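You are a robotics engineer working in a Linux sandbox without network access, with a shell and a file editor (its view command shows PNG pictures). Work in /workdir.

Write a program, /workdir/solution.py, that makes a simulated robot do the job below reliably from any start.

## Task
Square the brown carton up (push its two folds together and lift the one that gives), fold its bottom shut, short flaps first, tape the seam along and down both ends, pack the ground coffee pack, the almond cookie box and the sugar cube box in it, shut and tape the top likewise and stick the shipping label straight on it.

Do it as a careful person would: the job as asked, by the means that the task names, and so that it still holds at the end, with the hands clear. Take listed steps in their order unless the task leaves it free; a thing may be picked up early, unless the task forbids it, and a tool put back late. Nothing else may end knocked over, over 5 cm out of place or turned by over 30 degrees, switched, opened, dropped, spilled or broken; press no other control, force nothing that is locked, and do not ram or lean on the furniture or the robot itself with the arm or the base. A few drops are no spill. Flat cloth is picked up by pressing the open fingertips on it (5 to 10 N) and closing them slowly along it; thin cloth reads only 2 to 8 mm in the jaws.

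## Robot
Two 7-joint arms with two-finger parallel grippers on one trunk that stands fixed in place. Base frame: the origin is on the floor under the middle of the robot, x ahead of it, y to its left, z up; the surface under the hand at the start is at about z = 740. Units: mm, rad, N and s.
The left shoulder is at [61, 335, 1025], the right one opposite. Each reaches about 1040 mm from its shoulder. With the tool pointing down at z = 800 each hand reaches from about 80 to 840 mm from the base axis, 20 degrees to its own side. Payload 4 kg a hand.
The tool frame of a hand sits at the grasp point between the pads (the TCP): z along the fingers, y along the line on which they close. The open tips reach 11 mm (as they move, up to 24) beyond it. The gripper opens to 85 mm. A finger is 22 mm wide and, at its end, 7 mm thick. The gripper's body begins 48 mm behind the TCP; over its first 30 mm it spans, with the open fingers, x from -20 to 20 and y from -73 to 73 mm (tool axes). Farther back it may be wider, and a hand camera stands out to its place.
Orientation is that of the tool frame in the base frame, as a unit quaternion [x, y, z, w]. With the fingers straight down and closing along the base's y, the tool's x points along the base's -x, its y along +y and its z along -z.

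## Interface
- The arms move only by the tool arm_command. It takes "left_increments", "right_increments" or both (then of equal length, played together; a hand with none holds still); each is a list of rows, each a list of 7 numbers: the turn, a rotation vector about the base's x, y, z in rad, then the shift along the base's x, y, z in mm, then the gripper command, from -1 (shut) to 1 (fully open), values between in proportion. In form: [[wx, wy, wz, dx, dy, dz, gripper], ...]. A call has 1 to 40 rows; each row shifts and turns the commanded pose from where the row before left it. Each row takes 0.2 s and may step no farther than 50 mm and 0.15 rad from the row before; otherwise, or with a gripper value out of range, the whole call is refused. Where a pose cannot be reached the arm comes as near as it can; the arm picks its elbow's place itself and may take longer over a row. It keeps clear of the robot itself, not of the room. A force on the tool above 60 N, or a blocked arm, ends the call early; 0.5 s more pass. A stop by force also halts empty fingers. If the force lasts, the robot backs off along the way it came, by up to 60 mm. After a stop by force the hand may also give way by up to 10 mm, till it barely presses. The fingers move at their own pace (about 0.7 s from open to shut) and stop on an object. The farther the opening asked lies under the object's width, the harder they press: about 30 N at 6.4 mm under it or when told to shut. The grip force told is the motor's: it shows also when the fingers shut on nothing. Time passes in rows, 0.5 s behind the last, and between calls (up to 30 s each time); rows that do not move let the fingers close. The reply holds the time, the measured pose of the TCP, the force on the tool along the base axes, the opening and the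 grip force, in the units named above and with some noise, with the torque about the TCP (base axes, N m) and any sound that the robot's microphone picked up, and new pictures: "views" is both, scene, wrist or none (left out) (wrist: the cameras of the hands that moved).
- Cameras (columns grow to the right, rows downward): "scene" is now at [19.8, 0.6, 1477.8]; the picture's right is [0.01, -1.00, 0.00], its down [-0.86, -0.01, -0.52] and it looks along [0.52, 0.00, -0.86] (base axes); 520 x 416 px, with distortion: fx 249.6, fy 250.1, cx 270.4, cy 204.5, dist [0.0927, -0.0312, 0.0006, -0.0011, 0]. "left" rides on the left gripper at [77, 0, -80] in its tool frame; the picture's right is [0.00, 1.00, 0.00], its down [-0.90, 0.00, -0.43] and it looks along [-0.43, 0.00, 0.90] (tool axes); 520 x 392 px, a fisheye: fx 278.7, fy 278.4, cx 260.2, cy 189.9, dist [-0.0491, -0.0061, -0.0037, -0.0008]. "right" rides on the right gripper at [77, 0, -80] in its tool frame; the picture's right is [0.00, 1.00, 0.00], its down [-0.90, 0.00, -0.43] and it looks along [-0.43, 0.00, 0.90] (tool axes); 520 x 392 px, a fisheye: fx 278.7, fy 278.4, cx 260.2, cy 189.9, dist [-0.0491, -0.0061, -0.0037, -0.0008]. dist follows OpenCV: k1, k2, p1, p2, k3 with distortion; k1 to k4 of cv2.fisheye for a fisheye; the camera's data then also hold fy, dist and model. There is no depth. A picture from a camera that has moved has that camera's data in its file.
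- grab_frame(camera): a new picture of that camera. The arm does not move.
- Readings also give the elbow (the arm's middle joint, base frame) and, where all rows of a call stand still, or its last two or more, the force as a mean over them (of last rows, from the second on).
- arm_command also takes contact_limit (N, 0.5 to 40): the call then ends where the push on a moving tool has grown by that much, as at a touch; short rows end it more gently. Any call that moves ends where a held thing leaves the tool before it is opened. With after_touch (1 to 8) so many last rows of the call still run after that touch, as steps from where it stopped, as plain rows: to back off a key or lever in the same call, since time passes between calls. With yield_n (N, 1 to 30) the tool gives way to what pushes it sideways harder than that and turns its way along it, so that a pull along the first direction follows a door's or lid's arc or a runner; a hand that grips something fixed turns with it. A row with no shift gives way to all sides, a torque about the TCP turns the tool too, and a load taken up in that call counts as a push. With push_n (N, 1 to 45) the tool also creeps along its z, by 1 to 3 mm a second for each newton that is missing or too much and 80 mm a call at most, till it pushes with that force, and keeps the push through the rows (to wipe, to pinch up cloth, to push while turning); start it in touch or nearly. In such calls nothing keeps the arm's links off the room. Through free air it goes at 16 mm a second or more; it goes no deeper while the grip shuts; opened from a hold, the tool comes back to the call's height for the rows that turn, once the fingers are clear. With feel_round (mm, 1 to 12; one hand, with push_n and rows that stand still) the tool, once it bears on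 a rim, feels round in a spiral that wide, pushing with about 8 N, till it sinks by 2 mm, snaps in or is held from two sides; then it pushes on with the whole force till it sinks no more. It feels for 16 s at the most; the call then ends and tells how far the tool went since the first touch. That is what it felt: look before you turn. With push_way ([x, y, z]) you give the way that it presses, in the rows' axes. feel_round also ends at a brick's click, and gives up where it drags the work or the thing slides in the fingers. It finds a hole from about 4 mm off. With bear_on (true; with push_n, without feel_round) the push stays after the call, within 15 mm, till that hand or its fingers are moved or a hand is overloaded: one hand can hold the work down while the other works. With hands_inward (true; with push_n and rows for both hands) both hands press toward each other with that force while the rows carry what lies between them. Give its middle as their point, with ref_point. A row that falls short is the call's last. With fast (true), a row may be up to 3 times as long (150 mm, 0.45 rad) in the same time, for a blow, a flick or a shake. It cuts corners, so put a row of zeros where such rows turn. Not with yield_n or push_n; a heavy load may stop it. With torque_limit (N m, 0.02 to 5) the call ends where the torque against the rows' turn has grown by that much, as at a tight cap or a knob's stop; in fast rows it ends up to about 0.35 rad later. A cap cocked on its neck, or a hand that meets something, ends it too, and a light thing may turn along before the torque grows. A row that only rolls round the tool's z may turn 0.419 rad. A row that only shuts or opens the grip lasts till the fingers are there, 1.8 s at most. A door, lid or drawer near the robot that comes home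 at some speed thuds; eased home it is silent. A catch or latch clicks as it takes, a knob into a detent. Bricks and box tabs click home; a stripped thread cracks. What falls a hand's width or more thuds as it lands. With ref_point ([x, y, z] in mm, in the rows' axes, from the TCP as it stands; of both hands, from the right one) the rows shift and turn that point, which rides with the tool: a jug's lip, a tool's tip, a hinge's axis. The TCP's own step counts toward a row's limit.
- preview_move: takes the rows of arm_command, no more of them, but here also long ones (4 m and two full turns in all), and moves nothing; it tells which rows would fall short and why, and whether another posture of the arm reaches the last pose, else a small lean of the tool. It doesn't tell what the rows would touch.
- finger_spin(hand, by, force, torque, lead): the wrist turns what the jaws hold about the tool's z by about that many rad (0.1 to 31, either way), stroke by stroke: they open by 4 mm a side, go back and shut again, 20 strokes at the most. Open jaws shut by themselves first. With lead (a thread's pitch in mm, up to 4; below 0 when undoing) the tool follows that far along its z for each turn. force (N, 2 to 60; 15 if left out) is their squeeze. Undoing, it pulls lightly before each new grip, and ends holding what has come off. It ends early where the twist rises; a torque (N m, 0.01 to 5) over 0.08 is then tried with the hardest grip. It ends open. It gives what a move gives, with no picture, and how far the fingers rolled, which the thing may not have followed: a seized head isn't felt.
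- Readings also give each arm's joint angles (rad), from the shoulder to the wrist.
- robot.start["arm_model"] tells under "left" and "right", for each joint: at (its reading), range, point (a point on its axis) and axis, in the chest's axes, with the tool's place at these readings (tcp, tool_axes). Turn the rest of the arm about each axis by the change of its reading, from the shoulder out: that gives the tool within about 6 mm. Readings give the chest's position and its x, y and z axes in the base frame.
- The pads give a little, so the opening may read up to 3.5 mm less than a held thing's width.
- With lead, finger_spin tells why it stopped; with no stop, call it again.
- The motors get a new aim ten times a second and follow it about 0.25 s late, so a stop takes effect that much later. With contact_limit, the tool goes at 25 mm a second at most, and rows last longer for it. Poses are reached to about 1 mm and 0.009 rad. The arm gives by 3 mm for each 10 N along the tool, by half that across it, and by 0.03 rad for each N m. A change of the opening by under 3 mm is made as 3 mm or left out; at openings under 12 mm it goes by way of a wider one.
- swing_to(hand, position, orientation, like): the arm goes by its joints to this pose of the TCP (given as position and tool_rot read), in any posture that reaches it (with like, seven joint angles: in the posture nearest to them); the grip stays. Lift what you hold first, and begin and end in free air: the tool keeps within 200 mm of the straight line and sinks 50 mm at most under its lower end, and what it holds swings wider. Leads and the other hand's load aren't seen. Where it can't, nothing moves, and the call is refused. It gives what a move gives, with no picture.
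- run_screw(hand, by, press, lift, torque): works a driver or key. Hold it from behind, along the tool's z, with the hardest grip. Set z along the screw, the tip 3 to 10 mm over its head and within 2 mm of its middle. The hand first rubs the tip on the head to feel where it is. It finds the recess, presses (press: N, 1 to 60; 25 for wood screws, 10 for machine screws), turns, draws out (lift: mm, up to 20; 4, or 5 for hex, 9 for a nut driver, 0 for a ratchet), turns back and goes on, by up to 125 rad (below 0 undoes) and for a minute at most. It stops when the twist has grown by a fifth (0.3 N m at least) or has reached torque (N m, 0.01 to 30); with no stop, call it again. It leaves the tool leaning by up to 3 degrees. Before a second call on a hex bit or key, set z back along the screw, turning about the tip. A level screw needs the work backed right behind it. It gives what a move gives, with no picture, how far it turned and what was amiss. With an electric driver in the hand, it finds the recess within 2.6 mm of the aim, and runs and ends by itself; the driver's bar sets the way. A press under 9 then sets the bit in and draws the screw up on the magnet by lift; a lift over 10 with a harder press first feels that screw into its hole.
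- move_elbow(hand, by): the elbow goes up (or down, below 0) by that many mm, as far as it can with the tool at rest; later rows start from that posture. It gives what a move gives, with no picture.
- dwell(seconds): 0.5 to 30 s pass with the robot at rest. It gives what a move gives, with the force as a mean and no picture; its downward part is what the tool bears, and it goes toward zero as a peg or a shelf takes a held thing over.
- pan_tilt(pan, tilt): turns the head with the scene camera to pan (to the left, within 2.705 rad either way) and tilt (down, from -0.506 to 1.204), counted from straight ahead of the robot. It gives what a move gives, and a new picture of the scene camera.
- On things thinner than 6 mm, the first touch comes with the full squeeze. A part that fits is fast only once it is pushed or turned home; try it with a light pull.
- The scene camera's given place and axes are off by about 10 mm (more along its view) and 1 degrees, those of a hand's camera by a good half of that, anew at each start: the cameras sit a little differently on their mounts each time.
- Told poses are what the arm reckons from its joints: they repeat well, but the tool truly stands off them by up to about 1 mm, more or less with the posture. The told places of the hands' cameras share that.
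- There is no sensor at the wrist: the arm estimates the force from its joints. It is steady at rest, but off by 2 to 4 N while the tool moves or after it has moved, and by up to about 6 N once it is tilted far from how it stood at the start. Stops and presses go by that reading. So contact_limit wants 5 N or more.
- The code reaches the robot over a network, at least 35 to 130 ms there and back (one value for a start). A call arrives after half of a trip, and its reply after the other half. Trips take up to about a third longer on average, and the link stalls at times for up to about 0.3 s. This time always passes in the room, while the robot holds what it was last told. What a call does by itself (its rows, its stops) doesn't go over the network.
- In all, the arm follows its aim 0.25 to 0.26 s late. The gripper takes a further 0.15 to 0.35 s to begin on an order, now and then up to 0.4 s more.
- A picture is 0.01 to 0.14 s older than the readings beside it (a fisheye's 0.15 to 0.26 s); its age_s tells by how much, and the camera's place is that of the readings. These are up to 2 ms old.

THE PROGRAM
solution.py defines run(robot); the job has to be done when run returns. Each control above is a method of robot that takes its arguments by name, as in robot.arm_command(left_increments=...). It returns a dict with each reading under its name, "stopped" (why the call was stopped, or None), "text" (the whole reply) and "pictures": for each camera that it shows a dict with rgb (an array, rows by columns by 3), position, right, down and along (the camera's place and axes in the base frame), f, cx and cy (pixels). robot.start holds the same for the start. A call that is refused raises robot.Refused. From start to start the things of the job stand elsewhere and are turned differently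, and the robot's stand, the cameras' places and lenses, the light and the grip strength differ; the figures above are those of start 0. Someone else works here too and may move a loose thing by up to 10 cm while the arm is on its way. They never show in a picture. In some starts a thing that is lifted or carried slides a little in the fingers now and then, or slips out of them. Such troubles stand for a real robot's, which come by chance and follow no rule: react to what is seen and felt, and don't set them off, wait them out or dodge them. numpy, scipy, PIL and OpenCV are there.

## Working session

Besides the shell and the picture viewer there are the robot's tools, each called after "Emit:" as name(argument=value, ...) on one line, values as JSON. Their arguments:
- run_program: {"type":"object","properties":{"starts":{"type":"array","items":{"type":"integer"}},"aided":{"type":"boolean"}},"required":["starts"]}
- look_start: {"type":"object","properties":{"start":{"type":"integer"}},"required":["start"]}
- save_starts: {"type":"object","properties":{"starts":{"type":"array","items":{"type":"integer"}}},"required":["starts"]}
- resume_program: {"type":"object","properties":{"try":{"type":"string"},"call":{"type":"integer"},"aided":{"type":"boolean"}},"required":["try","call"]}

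Start 0 reads:
t: 0.0
left_position: [440.6, 130.3, 1070.1]
left_tool_rot: [-0.001, 1.0, 0.0, 0.0]
left_wrist_force: [0.0, 0.0, 0.0]
left_torque: [0.0, 0.0, 0.0]
left_grip_width: 85.3
left_grip_force: 0.1
left_joint angles: [0.108, 0.335, -0.532, 1.424, 0.169, 1.429, 2.501]
left_elbow: [195.0, 322.2, 1423.0]
right_position: [524.0, -247.4, 1011.3]
right_tool_rot: [0.0, 1.0, 0.0, 0.0]
right_wrist_force: [0.0, 0.0, 0.0]
right_torque: [0.0, 0.0, 0.0]
right_grip_width: 85.3
right_grip_force: 0.0
right_joint angles: [-0.37, 0.578, -0.929, 1.421, 0.463, 1.372, 2.573]
right_elbow: [267.2, -418.9, 1379.8]
chest position: [0.0, 0.0, 1024.9]
chest axes: [[1.0, 0.0, 0.0], [0.0, 1.0, 0.0], [0.0, 0.0, 1.0]]
head pan, tilt: [0.007, 1.026]
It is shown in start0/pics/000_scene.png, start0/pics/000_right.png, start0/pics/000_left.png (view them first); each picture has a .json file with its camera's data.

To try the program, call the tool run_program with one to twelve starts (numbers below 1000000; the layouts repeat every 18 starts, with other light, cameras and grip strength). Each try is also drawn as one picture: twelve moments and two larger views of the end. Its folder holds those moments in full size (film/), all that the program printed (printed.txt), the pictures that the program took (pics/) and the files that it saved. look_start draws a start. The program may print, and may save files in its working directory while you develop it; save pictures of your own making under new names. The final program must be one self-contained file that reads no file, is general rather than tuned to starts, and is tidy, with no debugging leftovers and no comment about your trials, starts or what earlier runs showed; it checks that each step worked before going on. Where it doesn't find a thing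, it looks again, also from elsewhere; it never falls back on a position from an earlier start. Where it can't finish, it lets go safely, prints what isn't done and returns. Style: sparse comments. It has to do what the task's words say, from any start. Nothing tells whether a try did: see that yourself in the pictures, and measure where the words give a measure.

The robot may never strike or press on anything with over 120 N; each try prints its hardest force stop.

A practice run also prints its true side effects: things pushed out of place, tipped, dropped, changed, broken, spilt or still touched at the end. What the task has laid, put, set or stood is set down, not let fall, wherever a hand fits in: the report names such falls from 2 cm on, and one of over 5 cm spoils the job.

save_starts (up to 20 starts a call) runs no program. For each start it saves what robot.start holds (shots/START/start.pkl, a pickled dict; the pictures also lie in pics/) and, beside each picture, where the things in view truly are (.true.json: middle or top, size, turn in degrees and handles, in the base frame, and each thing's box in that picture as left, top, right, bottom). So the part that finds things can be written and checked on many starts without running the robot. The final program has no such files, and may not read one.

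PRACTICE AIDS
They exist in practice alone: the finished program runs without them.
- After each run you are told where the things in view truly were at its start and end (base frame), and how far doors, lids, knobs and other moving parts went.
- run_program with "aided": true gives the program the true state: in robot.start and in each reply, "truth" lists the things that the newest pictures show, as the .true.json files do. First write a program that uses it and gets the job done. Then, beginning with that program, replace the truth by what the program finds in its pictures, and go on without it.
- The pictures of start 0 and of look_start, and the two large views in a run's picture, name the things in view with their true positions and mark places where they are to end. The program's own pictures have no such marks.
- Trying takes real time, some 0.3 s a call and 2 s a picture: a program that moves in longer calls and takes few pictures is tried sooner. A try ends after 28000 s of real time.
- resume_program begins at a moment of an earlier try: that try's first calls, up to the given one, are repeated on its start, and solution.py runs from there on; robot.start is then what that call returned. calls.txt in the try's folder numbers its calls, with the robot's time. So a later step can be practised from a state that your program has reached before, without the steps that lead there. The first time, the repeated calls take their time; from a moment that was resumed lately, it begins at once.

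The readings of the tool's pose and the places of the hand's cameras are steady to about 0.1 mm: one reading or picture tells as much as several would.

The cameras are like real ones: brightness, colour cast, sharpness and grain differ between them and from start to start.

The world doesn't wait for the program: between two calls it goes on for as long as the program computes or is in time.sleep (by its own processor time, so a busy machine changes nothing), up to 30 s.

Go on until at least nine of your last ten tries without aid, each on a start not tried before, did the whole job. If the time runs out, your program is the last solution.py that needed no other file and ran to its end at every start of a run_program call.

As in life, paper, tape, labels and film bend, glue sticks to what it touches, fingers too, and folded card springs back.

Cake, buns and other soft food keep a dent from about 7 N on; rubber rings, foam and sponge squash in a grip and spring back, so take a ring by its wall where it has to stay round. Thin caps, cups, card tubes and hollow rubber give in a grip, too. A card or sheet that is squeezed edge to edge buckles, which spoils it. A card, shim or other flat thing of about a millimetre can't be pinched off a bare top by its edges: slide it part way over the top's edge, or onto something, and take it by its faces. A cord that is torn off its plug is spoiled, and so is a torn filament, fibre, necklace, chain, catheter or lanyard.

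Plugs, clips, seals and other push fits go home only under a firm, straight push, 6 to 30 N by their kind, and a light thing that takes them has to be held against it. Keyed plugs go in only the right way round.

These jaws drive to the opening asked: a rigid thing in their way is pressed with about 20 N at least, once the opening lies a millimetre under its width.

```bash
cd /workdir; ls -laR . | head -50; cat start0/pics/*.json; nproc; free -g; python3 -V; pip list 2>/dev/null
```

```text
.:
total 16
drwxr-xr-x  4 agent agent 4096 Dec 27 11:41 .
drwxr-xr-x 22 root  root  4096 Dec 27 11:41 ..
drwxr-xr-x  2 agent agent 4096 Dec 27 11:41 pics
drwxr-xr-x  3 agent agent 4096 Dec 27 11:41 start0

./pics:
total 8
drwxr-xr-x 2 agent agent 4096 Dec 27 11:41 .
drwxr-xr-x 4 agent agent 4096 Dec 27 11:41 ..

./start0:
total 12
drwxr-xr-x 3 agent agent 4096 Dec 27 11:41 .
drwxr-xr-x 4 agent agent 4096 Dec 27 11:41 ..
drwxr-xr-x 2 agent agent 4096 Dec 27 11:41 pics

./start0/pics:
total 896
drwxr-xr-x 2 agent agent   4096 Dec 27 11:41 .
drwxr-xr-x 3 agent agent   4096 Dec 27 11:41 ..
-rw-r--r-- 1 agent agent    272 Jan  1  1970 000_left.json
-rw-r--r-- 1 agent agent 279378 Jan  1  1970 000_left.png
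-rw-r--r-- 1 agent agent    273 Jan  1  1970 000_right.json
-rw-r--r-- 1 agent agent 295216 Jan  1  1970 000_right.png
-rw-r--r-- 1 agent agent    268 Jan  1  1970 000_scene.json
-rw-r--r-- 1 agent agent 314277 Jan  1  1970 000_scene.png
{"position": [363.9, 130.9, 1150.7], "right": [-0.0012, 1.0, 0.0007], "down": [0.9027, 0.0008, 0.4303], "along": [0.4303, 0.0011, -0.9027], "f": 278.7, "cx": 260.2, "cy": 189.9, "fy": 278.4, "dist": [-0.0491, -0.0061, -0.0037, -0.0008], "model": "fisheye", "age_s": 0.174}{"position": [446.7, -247.3, 1092.1], "right": [-0.0008, 1.0, 0.0009], "down": [0.9027, 0.0003, 0.4303], "along": [0.4303, 0.0011, -0.9027], "f": 278.7, "cx": 260.2, "cy": 189.9, "fy": 278.4, "dist": [-0.0491, -0.0061, -0.0037, -0.0008], "model": "fisheye", "age_s": 0.193}{"position": [19.8, 0.6, 1477.8], "right": [0.0076, -1.0, 0.0], "down": [-0.8556, -0.0065, -0.5177], "along": [0.5177, 0.004, -0.8556], "f": 249.6, "cx": 270.4, "cy": 204.5, "fy": 250.1, "dist": [0.0927, -0.0312, 0.0006, -0.0011, 0], "model": "radial", "age_s": 0.046}2
               total        used        free      shared  buff/cache   available
Mem:               3           0           3           0           0           3
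Swap:              0           0           0
Python 3.13.15
```

View /workdir/start0/pics/000_scene.png

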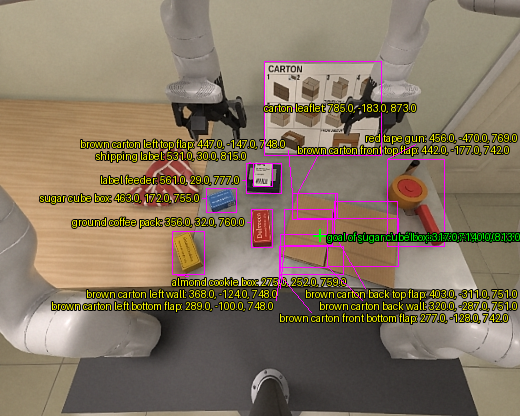

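View /workdir/start0/pics/000_right.png

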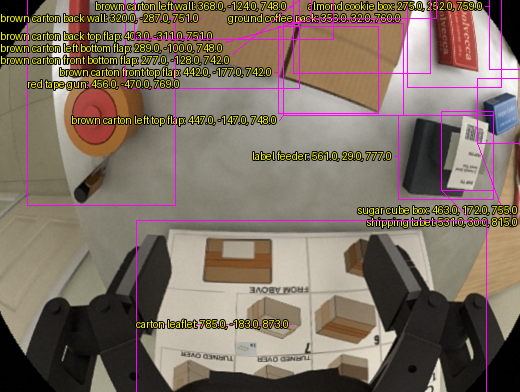

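View /workdir/start0/pics/000_left.png

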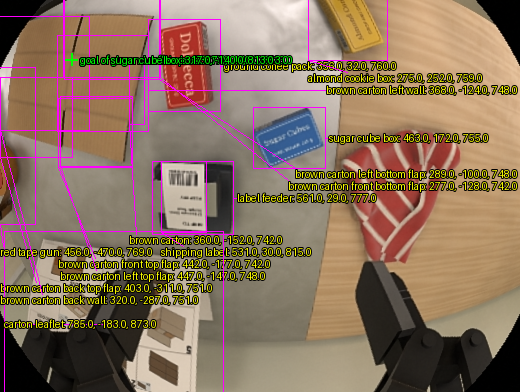

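Emit:
save_starts(starts=[0,1,2,3,4,5,6,7,8,9,10,11,12,13,14,15,16,17])

```text
shots/0: start.pkl, pics/000_scene.true.json, pics/000_right.true.json, pics/000_left.true.json
shots/1: start.pkl, pics/000_scene.true.json, pics/000_right.true.json, pics/000_left.true.json
shots/2: start.pkl, pics/000_scene.true.json, pics/000_right.true.json, pics/000_left.true.json
shots/3: start.pkl, pics/000_scene.true.json, pics/000_right.true.json, pics/000_left.true.json
shots/4: start.pkl, pics/000_scene.true.json, pics/000_right.true.json, pics/000_left.true.json
shots/5: start.pkl, pics/000_scene.true.json, pics/000_right.true.json, pics/000_left.true.json
shots/6: start.pkl, pics/000_scene.true.json, pics/000_right.true.json, pics/000_left.true.json
shots/7: start.pkl, pics/000_scene.true.json, pics/000_right.true.json, pics/000_left.true.json
shots/8: start.pkl, pics/000_scene.true.json, pics/000_right.true.json, pics/000_left.true.json
shots/9: start.pkl, pics/000_scene.true.json, pics/000_right.true.json, pics/000_left.true.json
shots/10: start.pkl, pics/000_scene.true.json, pics/000_right.true.json, pics/000_left.true.json
shots/11: start.pkl, pics/000_scene.true.json, pics/000_right.true.json, pics/000_left.true.json
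shots/12: start.pkl, pics/000_scene.true.json, pics/000_right.true.json, pics/000_left.true.json
shots/13: start.pkl, pics/000_scene.true.json, pics/000_right.true.json, pics/000_left.true.json
shots/14: start.pkl, pics/000_scene.true.json, pics/000_right.true.json, pics/000_left.true.json
shots/15: start.pkl, pics/000_scene.true.json, pics/000_right.true.json, pics/000_left.true.json
shots/16: start.pkl, pics/000_scene.true.json, pics/000_right.true.json, pics/000_left.true.json
shots/17: start.pkl, pics/000_scene.true.json, pics/000_right.true.json, pics/000_left.true.json
```

```bash
cd /workdir; ls shots/0 shots/0/pics; cat shots/0/pics/000_scene.true.json; python3 -c "
import pickle,pprint
d=pickle.load(open('shots/0/start.pkl','rb'))
for k,v in d.items():
    if k=='pictures':
        for c,p in v.items(): print(c,{a:(b if a!='rgb' else b.shape) for a,b in p.items()})
    else: print(k,':',v)
"; python3 -c "
import numpy, scipy, cv2, PIL; print(numpy.__version__, scipy.__version__, cv2.__version__, PIL.__version__)
import matplotlib"
```

```text
shots/0:
pics
start.pkl

shots/0/pics:
000_left.json
000_left.png
000_left.true.json
000_right.json
000_right.png
000_right.true.json
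000_scene.json
000_scene.png
000_scene.true.json
{"time_s": 0.0, "things": [{"name": "brown carton", "centre": [360.0, -152.0, 742.0], "size": [200.0, 101.0, 4.0], "yaw": -106.0, "tilt": 0, "foot_top_z": [740.0, 743.0]}, {"name": "ground coffee pack", "centre": [356.0, 32.0, 760.0], "size": [115.0, 58.0, 40.0], "yaw": 5.0, "tilt": 0, "foot_top_z": [740.0, 780.0], "box": [251, 209, 272, 247]}, {"name": "brown carton inside", "top": [317.0, -140.0, 813.0], "size": [188.0, 128.0], "yaw": -106.0}, {"name": "almond cookie box", "centre": [275.0, 252.0, 759.0], "size": [110.0, 52.0, 38.0], "yaw": -153.0, "tilt": 0, "foot_top_z": [740.0, 778.0], "box": [172, 231, 204, 274]}, {"name": "sugar cube box", "centre": [463.0, 172.0, 755.0], "size": [85.0, 55.0, 30.0], "yaw": 114.0, "tilt": 0, "foot_top_z": [740.0, 770.0], "box": [206, 188, 236, 212]}, {"name": "shipping label", "centre": [531.0, 30.0, 815.0], "size": [58.0, 100.0, 0.0], "yaw": -93.0, "tilt": 0, "foot_top_z": [814.0, 816.0], "box": [253, 163, 272, 186]}, {"name": "brown carton front top flap", "centre": [442.0, -177.0, 742.0], "handles": [[469.0, -184.0, 742.0]], "moves": "turns", "axis": [-0.28, -0.96, 0.0], "pivot": [408.0, -167.0, 742.0], "now": 0.0, "shut_open": [90.0, 0.0], "box": [297, 193, 337, 218]}, {"name": "brown carton left top flap", "centre": [447.0, -147.0, 748.0], "handles": [[473.0, -154.0, 748.0]], "moves": "turns", "axis": [0.28, 0.96, -0.03], "pivot": [413.0, -137.0, 748.0], "now": 0.0, "shut_open": [90.0, 0.0], "box": [292, 193, 335, 219]}, {"name": "brown carton back top flap", "centre": [403.0, -311.0, 751.0], "handles": [[429.0, -319.0, 751.0]], "moves": "turns", "axis": [0.28, 0.96, 0.0], "pivot": [369.0, -301.0, 751.0], "now": 0.0, "shut_open": [90.0, 0.0], "box": [334, 201, 397, 234]}, {"name":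 "carton leaflet", "centre": [785.0, -183.0, 873.0], "size": [420.0, 193.0, 265.0], "yaw": -91.0, "tilt": 0, "foot_top_z": [740.0, 1005.0], "box": [264, 61, 381, 155]}, {"name": "red tape gun", "centre": [456.0, -470.0, 769.0], "size": [307.0, 125.0, 58.0], "yaw": 5.0, "tilt": 0, "foot_top_z": [740.0, 798.0], "handles": [[364.0, -495.0, 769.0]], "box": [387, 159, 444, 246]}, {"name": "brown carton left wall", "centre": [368.0, -124.0, 748.0], "moves": "turns", "axis": [-0.96, 0.28, 0.0], "pivot": [348.0, -191.0, 749.0], "now": 2.0, "shut_open": [90.0, 0.0], "box": [284, 209, 332, 245]}, {"name": "brown carton back wall", "centre": [320.0, -287.0, 751.0], "moves": "turns", "axis": [-0.96, 0.28, 0.0], "pivot": [292.0, -383.0, 749.0], "now": 178.0, "shut_open": [90.0, 0.0], "box": [327, 218, 398, 266]}, {"name": "label feeder", "centre": [561.0, 29.0, 777.0], "size": [120.0, 110.0, 75.0], "yaw": -93.0, "tilt": 0, "foot_top_z": [740.0, 815.0], "box": [246, 163, 281, 193]}, {"name": "brown carton left bottom flap", "centre": [289.0, -100.0, 748.0], "handles": [[256.0, -114.0, 749.0]], "moves": "turns", "axis": [-0.28, -0.96, 0.03], "pivot": [323.0, -110.0, 748.0], "now": 0.0, "shut_open": [90.0, 0.0], "box": [280, 234, 327, 267]}, {"name": "brown carton front bottom flap", "centre": [277.0, -128.0, 742.0], "handles": [[260.0, -90.0, 742.0]], "moves": "turns", "axis": [0.28, 0.96, 0.0], "pivot": [311.0, -138.0, 742.0], "now": 0.0, "shut_open": [90.0, 0.0], "box": [279, 246, 343, 274]}]}stopped : None
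text : t: 0.0
left_position: [440.6, 130.3, 1070.1]
left_tool_rot: [-0.001, 1.0, 0.0, 0.0]
left_wrist_force: [0.0, 0.0, 0.0]
left_torque: [0.0, 0.0, 0.0]
left_grip_width: 85.3
left_grip_force: 0.1
left_joint angles: [0.108, 0.335, -0.532, 1.424, 0.169, 1.429, 2.501]
left_elbow: [195.0, 322.2, 1423.0]
right_position: [524.0, -247.4, 1011.3]
right_tool_rot: [0.0, 1.0, 0.0, 0.0]
right_wrist_force: [0.0, 0.0, 0.0]
right_torque: [0.0, 0.0, 0.0]
right_grip_width: 85.3
right_grip_force: 0.0
right_joint angles: [-0.37, 0.578, -0.929, 1.421, 0.463, 1.372, 2.573]
right_elbow: [267.2, -418.9, 1379.8]
chest position: [0.0, 0.0, 1024.9]
chest axes: [[1.0, 0.0, 0.0], [0.0, 1.0, 0.0], [0.0, 0.0, 1.0]]
head pan, tilt: [0.007, 1.026]
t : 0.0
left_position : [440.6, 130.3, 1070.1]
left_tool_rot : [-0.001, 1.0, 0.0, 0.0]
left_wrist_force : [0.0, 0.0, 0.0]
left_torque : [0.0, 0.0, 0.0]
left_grip_width : 85.3
left_grip_force : 0.1
left_joint angles : [0.108, 0.335, -0.532, 1.424, 0.169, 1.429, 2.501]
left_elbow : [195.0, 322.2, 1423.0]
right_position : [524.0, -247.4, 1011.3]
right_tool_rot : [0.0, 1.0, 0.0, 0.0]
right_wrist_force : [0.0, 0.0, 0.0]
right_torque : [0.0, 0.0, 0.0]
right_grip_width : 85.3
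right_grip_force : 0.0
right_joint angles : [-0.37, 0.578, -0.929, 1.421, 0.463, 1.372, 2.573]
right_elbow : [267.2, -418.9, 1379.8]
chest position : [0.0, 0.0, 1024.9]
chest axes : [[1.0, 0.0, 0.0], [0.0, 1.0, 0.0], [0.0, 0.0, 1.0]]
head pan, tilt : [0.007, 1.026]
scene {'position': array([1.9800e+01, 6.0000e-01, 1.4778e+03]), 'right': array([ 0.0076, -1.    ,  0.    ]), 'down': array([-0.8556, -0.0065, -0.5177]), 'along': array([ 0.5177,  0.004 , -0.8556]), 'f': 249.6, 'cx': 270.4, 'cy': 204.5, 'fy': 250.1, 'dist': array([ 0.0927, -0.0312,  0.0006, -0.0011,  0.    ]), 'model': 'radial', 'age_s': 0.046, 'rgb': (416, 520, 3)}
right {'position': array([ 446.7, -247.3, 1092.1]), 'right': array([-8.e-04,  1.e+00,  9.e-04]), 'down': array([9.027e-01, 3.000e-04, 4.303e-01]), 'along': array([ 0.4303,  0.0011, -0.9027]), 'f': 278.7, 'cx': 260.2, 'cy': 189.9, 'fy': 278.4, 'dist': array([-0.0491, -0.0061, -0.0037, -0.0008]), 'model': 'fisheye', 'age_s': 0.193, 'rgb': (392, 520, 3)}
left {'position': array([ 363.9,  130.9, 1150.7]), 'right': array([-1.2e-03,  1.0e+00,  7.0e-04]), 'down': array([9.027e-01, 8.000e-04, 4.303e-01]), 'along': array([ 0.4303,  0.0011, -0.9027]), 'f': 278.7, 'cx': 260.2, 'cy': 189.9, 'fy': 278.4, 'dist': array([-0.0491, -0.0061, -0.0037, -0.0008]), 'model': 'fisheye', 'age_s': 0.174, 'rgb': (392, 520, 3)}
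arm_model : {'left': {'at': [0.10751, 0.33493, -0.53302, 1.42349, 0.1693, 1.42942, 2.50071], 'range': [[-3.05433, 3.05433], [-2.19911, 2.19911], [-3.05433, 3.05433], [0.03491, 2.53073], [-3.05433, 3.05433], [-2.04204, 2.04204], [-3.05433, 3.05433]], 'point': [[60.0, 330.0, -128.4], [60.6, 335.3, 0.0], [130.0, 334.3, 198.7], [195.1, 321.7, 398.5], [357.0, 193.4, 370.1], [441.0, 130.6, 355.1], [440.8, 130.5, 187.7]], 'axis': [[0.0, 0.0, -1.0], [0.1073, 0.9942, 0.0], [0.3267, -0.0353, 0.9445], [0.5695, 0.8048, -0.167], [0.794, -0.5912, -0.1413], [0.5972, 0.8021, -0.0002], [-0.0004, 0.0, -1.0]], 'slides': [False, False, False, False, False, False, False], 'tcp': [440.8, 130.5, 45.6], 'tool_axes': [[-1.0, -0.0009, 0.0004], [-0.0009, 1.0, 0.0], [-0.0004, 0.0, -1.0]]}, 'right': {'at': [-0.37053, 0.5777, -0.92904, 1.41983, 0.46181, 1.37253, 2.57209], 'range': [[-3.05433, 3.05433], [-2.19911, 2.19911], [-3.05433, 3.05433], [0.03491, 2.53073], [-3.05433, 3.05433], [-2.04204, 2.04204], [-3.05433, 3.05433]], 'point': [[60.0, -330.0, -128.4], [58.1, -335.0, 0.0], [162.8, -382.6, 176.2], [267.3, -419.1, 355.3], [436.8, -303.7, 316.9], [524.1, -247.5, 296.0], [523.9, -247.3, 128.6]], 'axis': [[0.0, 0.0, 1.0], [0.3621, 0.9321, 0.0], [-0.5091, 0.1978, -0.8377], [-0.4087, 0.801, 0.4375], [-0.8254, -0.5289, 0.1973], [-0.5394, 0.842, 0.0007], [0.0007, -0.0004, 1.0]], 'slides': [False, False, False, False, False, False, False], 'tcp': [523.8, -247.3, -13.5], 'tool_axes': [[-1.0, -0.0002, 0.0007], [-0.0002, 1.0, 0.0004], [-0.0007, 0.0004, -1.0]]}}
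2.3.5 1.16.1 4.12.0 12.3.0Traceback (most recent call last):
  File "<string>", line 3, in <module>
    import matplotlib
ModuleNotFoundError: No module named 'matplotlib'
```

```bash
cd /workdir; mkdir -p tmp; cat > tools_view.py <<'EOF'
import sys,cv2,numpy as np,pickle
def montage(ims,cols,scale=1):
    h=max(i.shape[0] for i in ims); w=max(i.shape[1] for i in ims)
    rows=(len(ims)+cols-1)//cols
    M=np.zeros((rows*h,cols*w,3),np.uint8)
    for k,i in enumerate(ims):
        M[(k//cols)*h:(k//cols)*h+i.shape[0],(k%cols)*w:(k%cols)*w+i.shape[1]]=i
    if scale!=1: M=cv2.resize(M,None,fx=scale,fy=scale,interpolation=cv2.INTER_CUBIC if scale>1 else cv2.INTER_AREA)
    return M
if __name__=='__main__':
    out=sys.argv[1]; cols=int(sys.argv[2]); sc=float(sys.argv[3])
    cv2.imwrite(out,montage([cv2.imread(p) for p in sys.argv[4:]],cols,sc))
EOF
python3 tools_view.py tmp/a.png 1 3 shots/0/pics/000_scene.png
python3 tools_view.py tmp/b.png 3 1 shots/{0,1,2,3,4,5,6,7,8}/pics/000_scene.png
python3 tools_view.py tmp/c.png 3 1 shots/{9,10,11,12,13,14,15,16,17}/pics/000_scene.png
```

```text
(no output)
```

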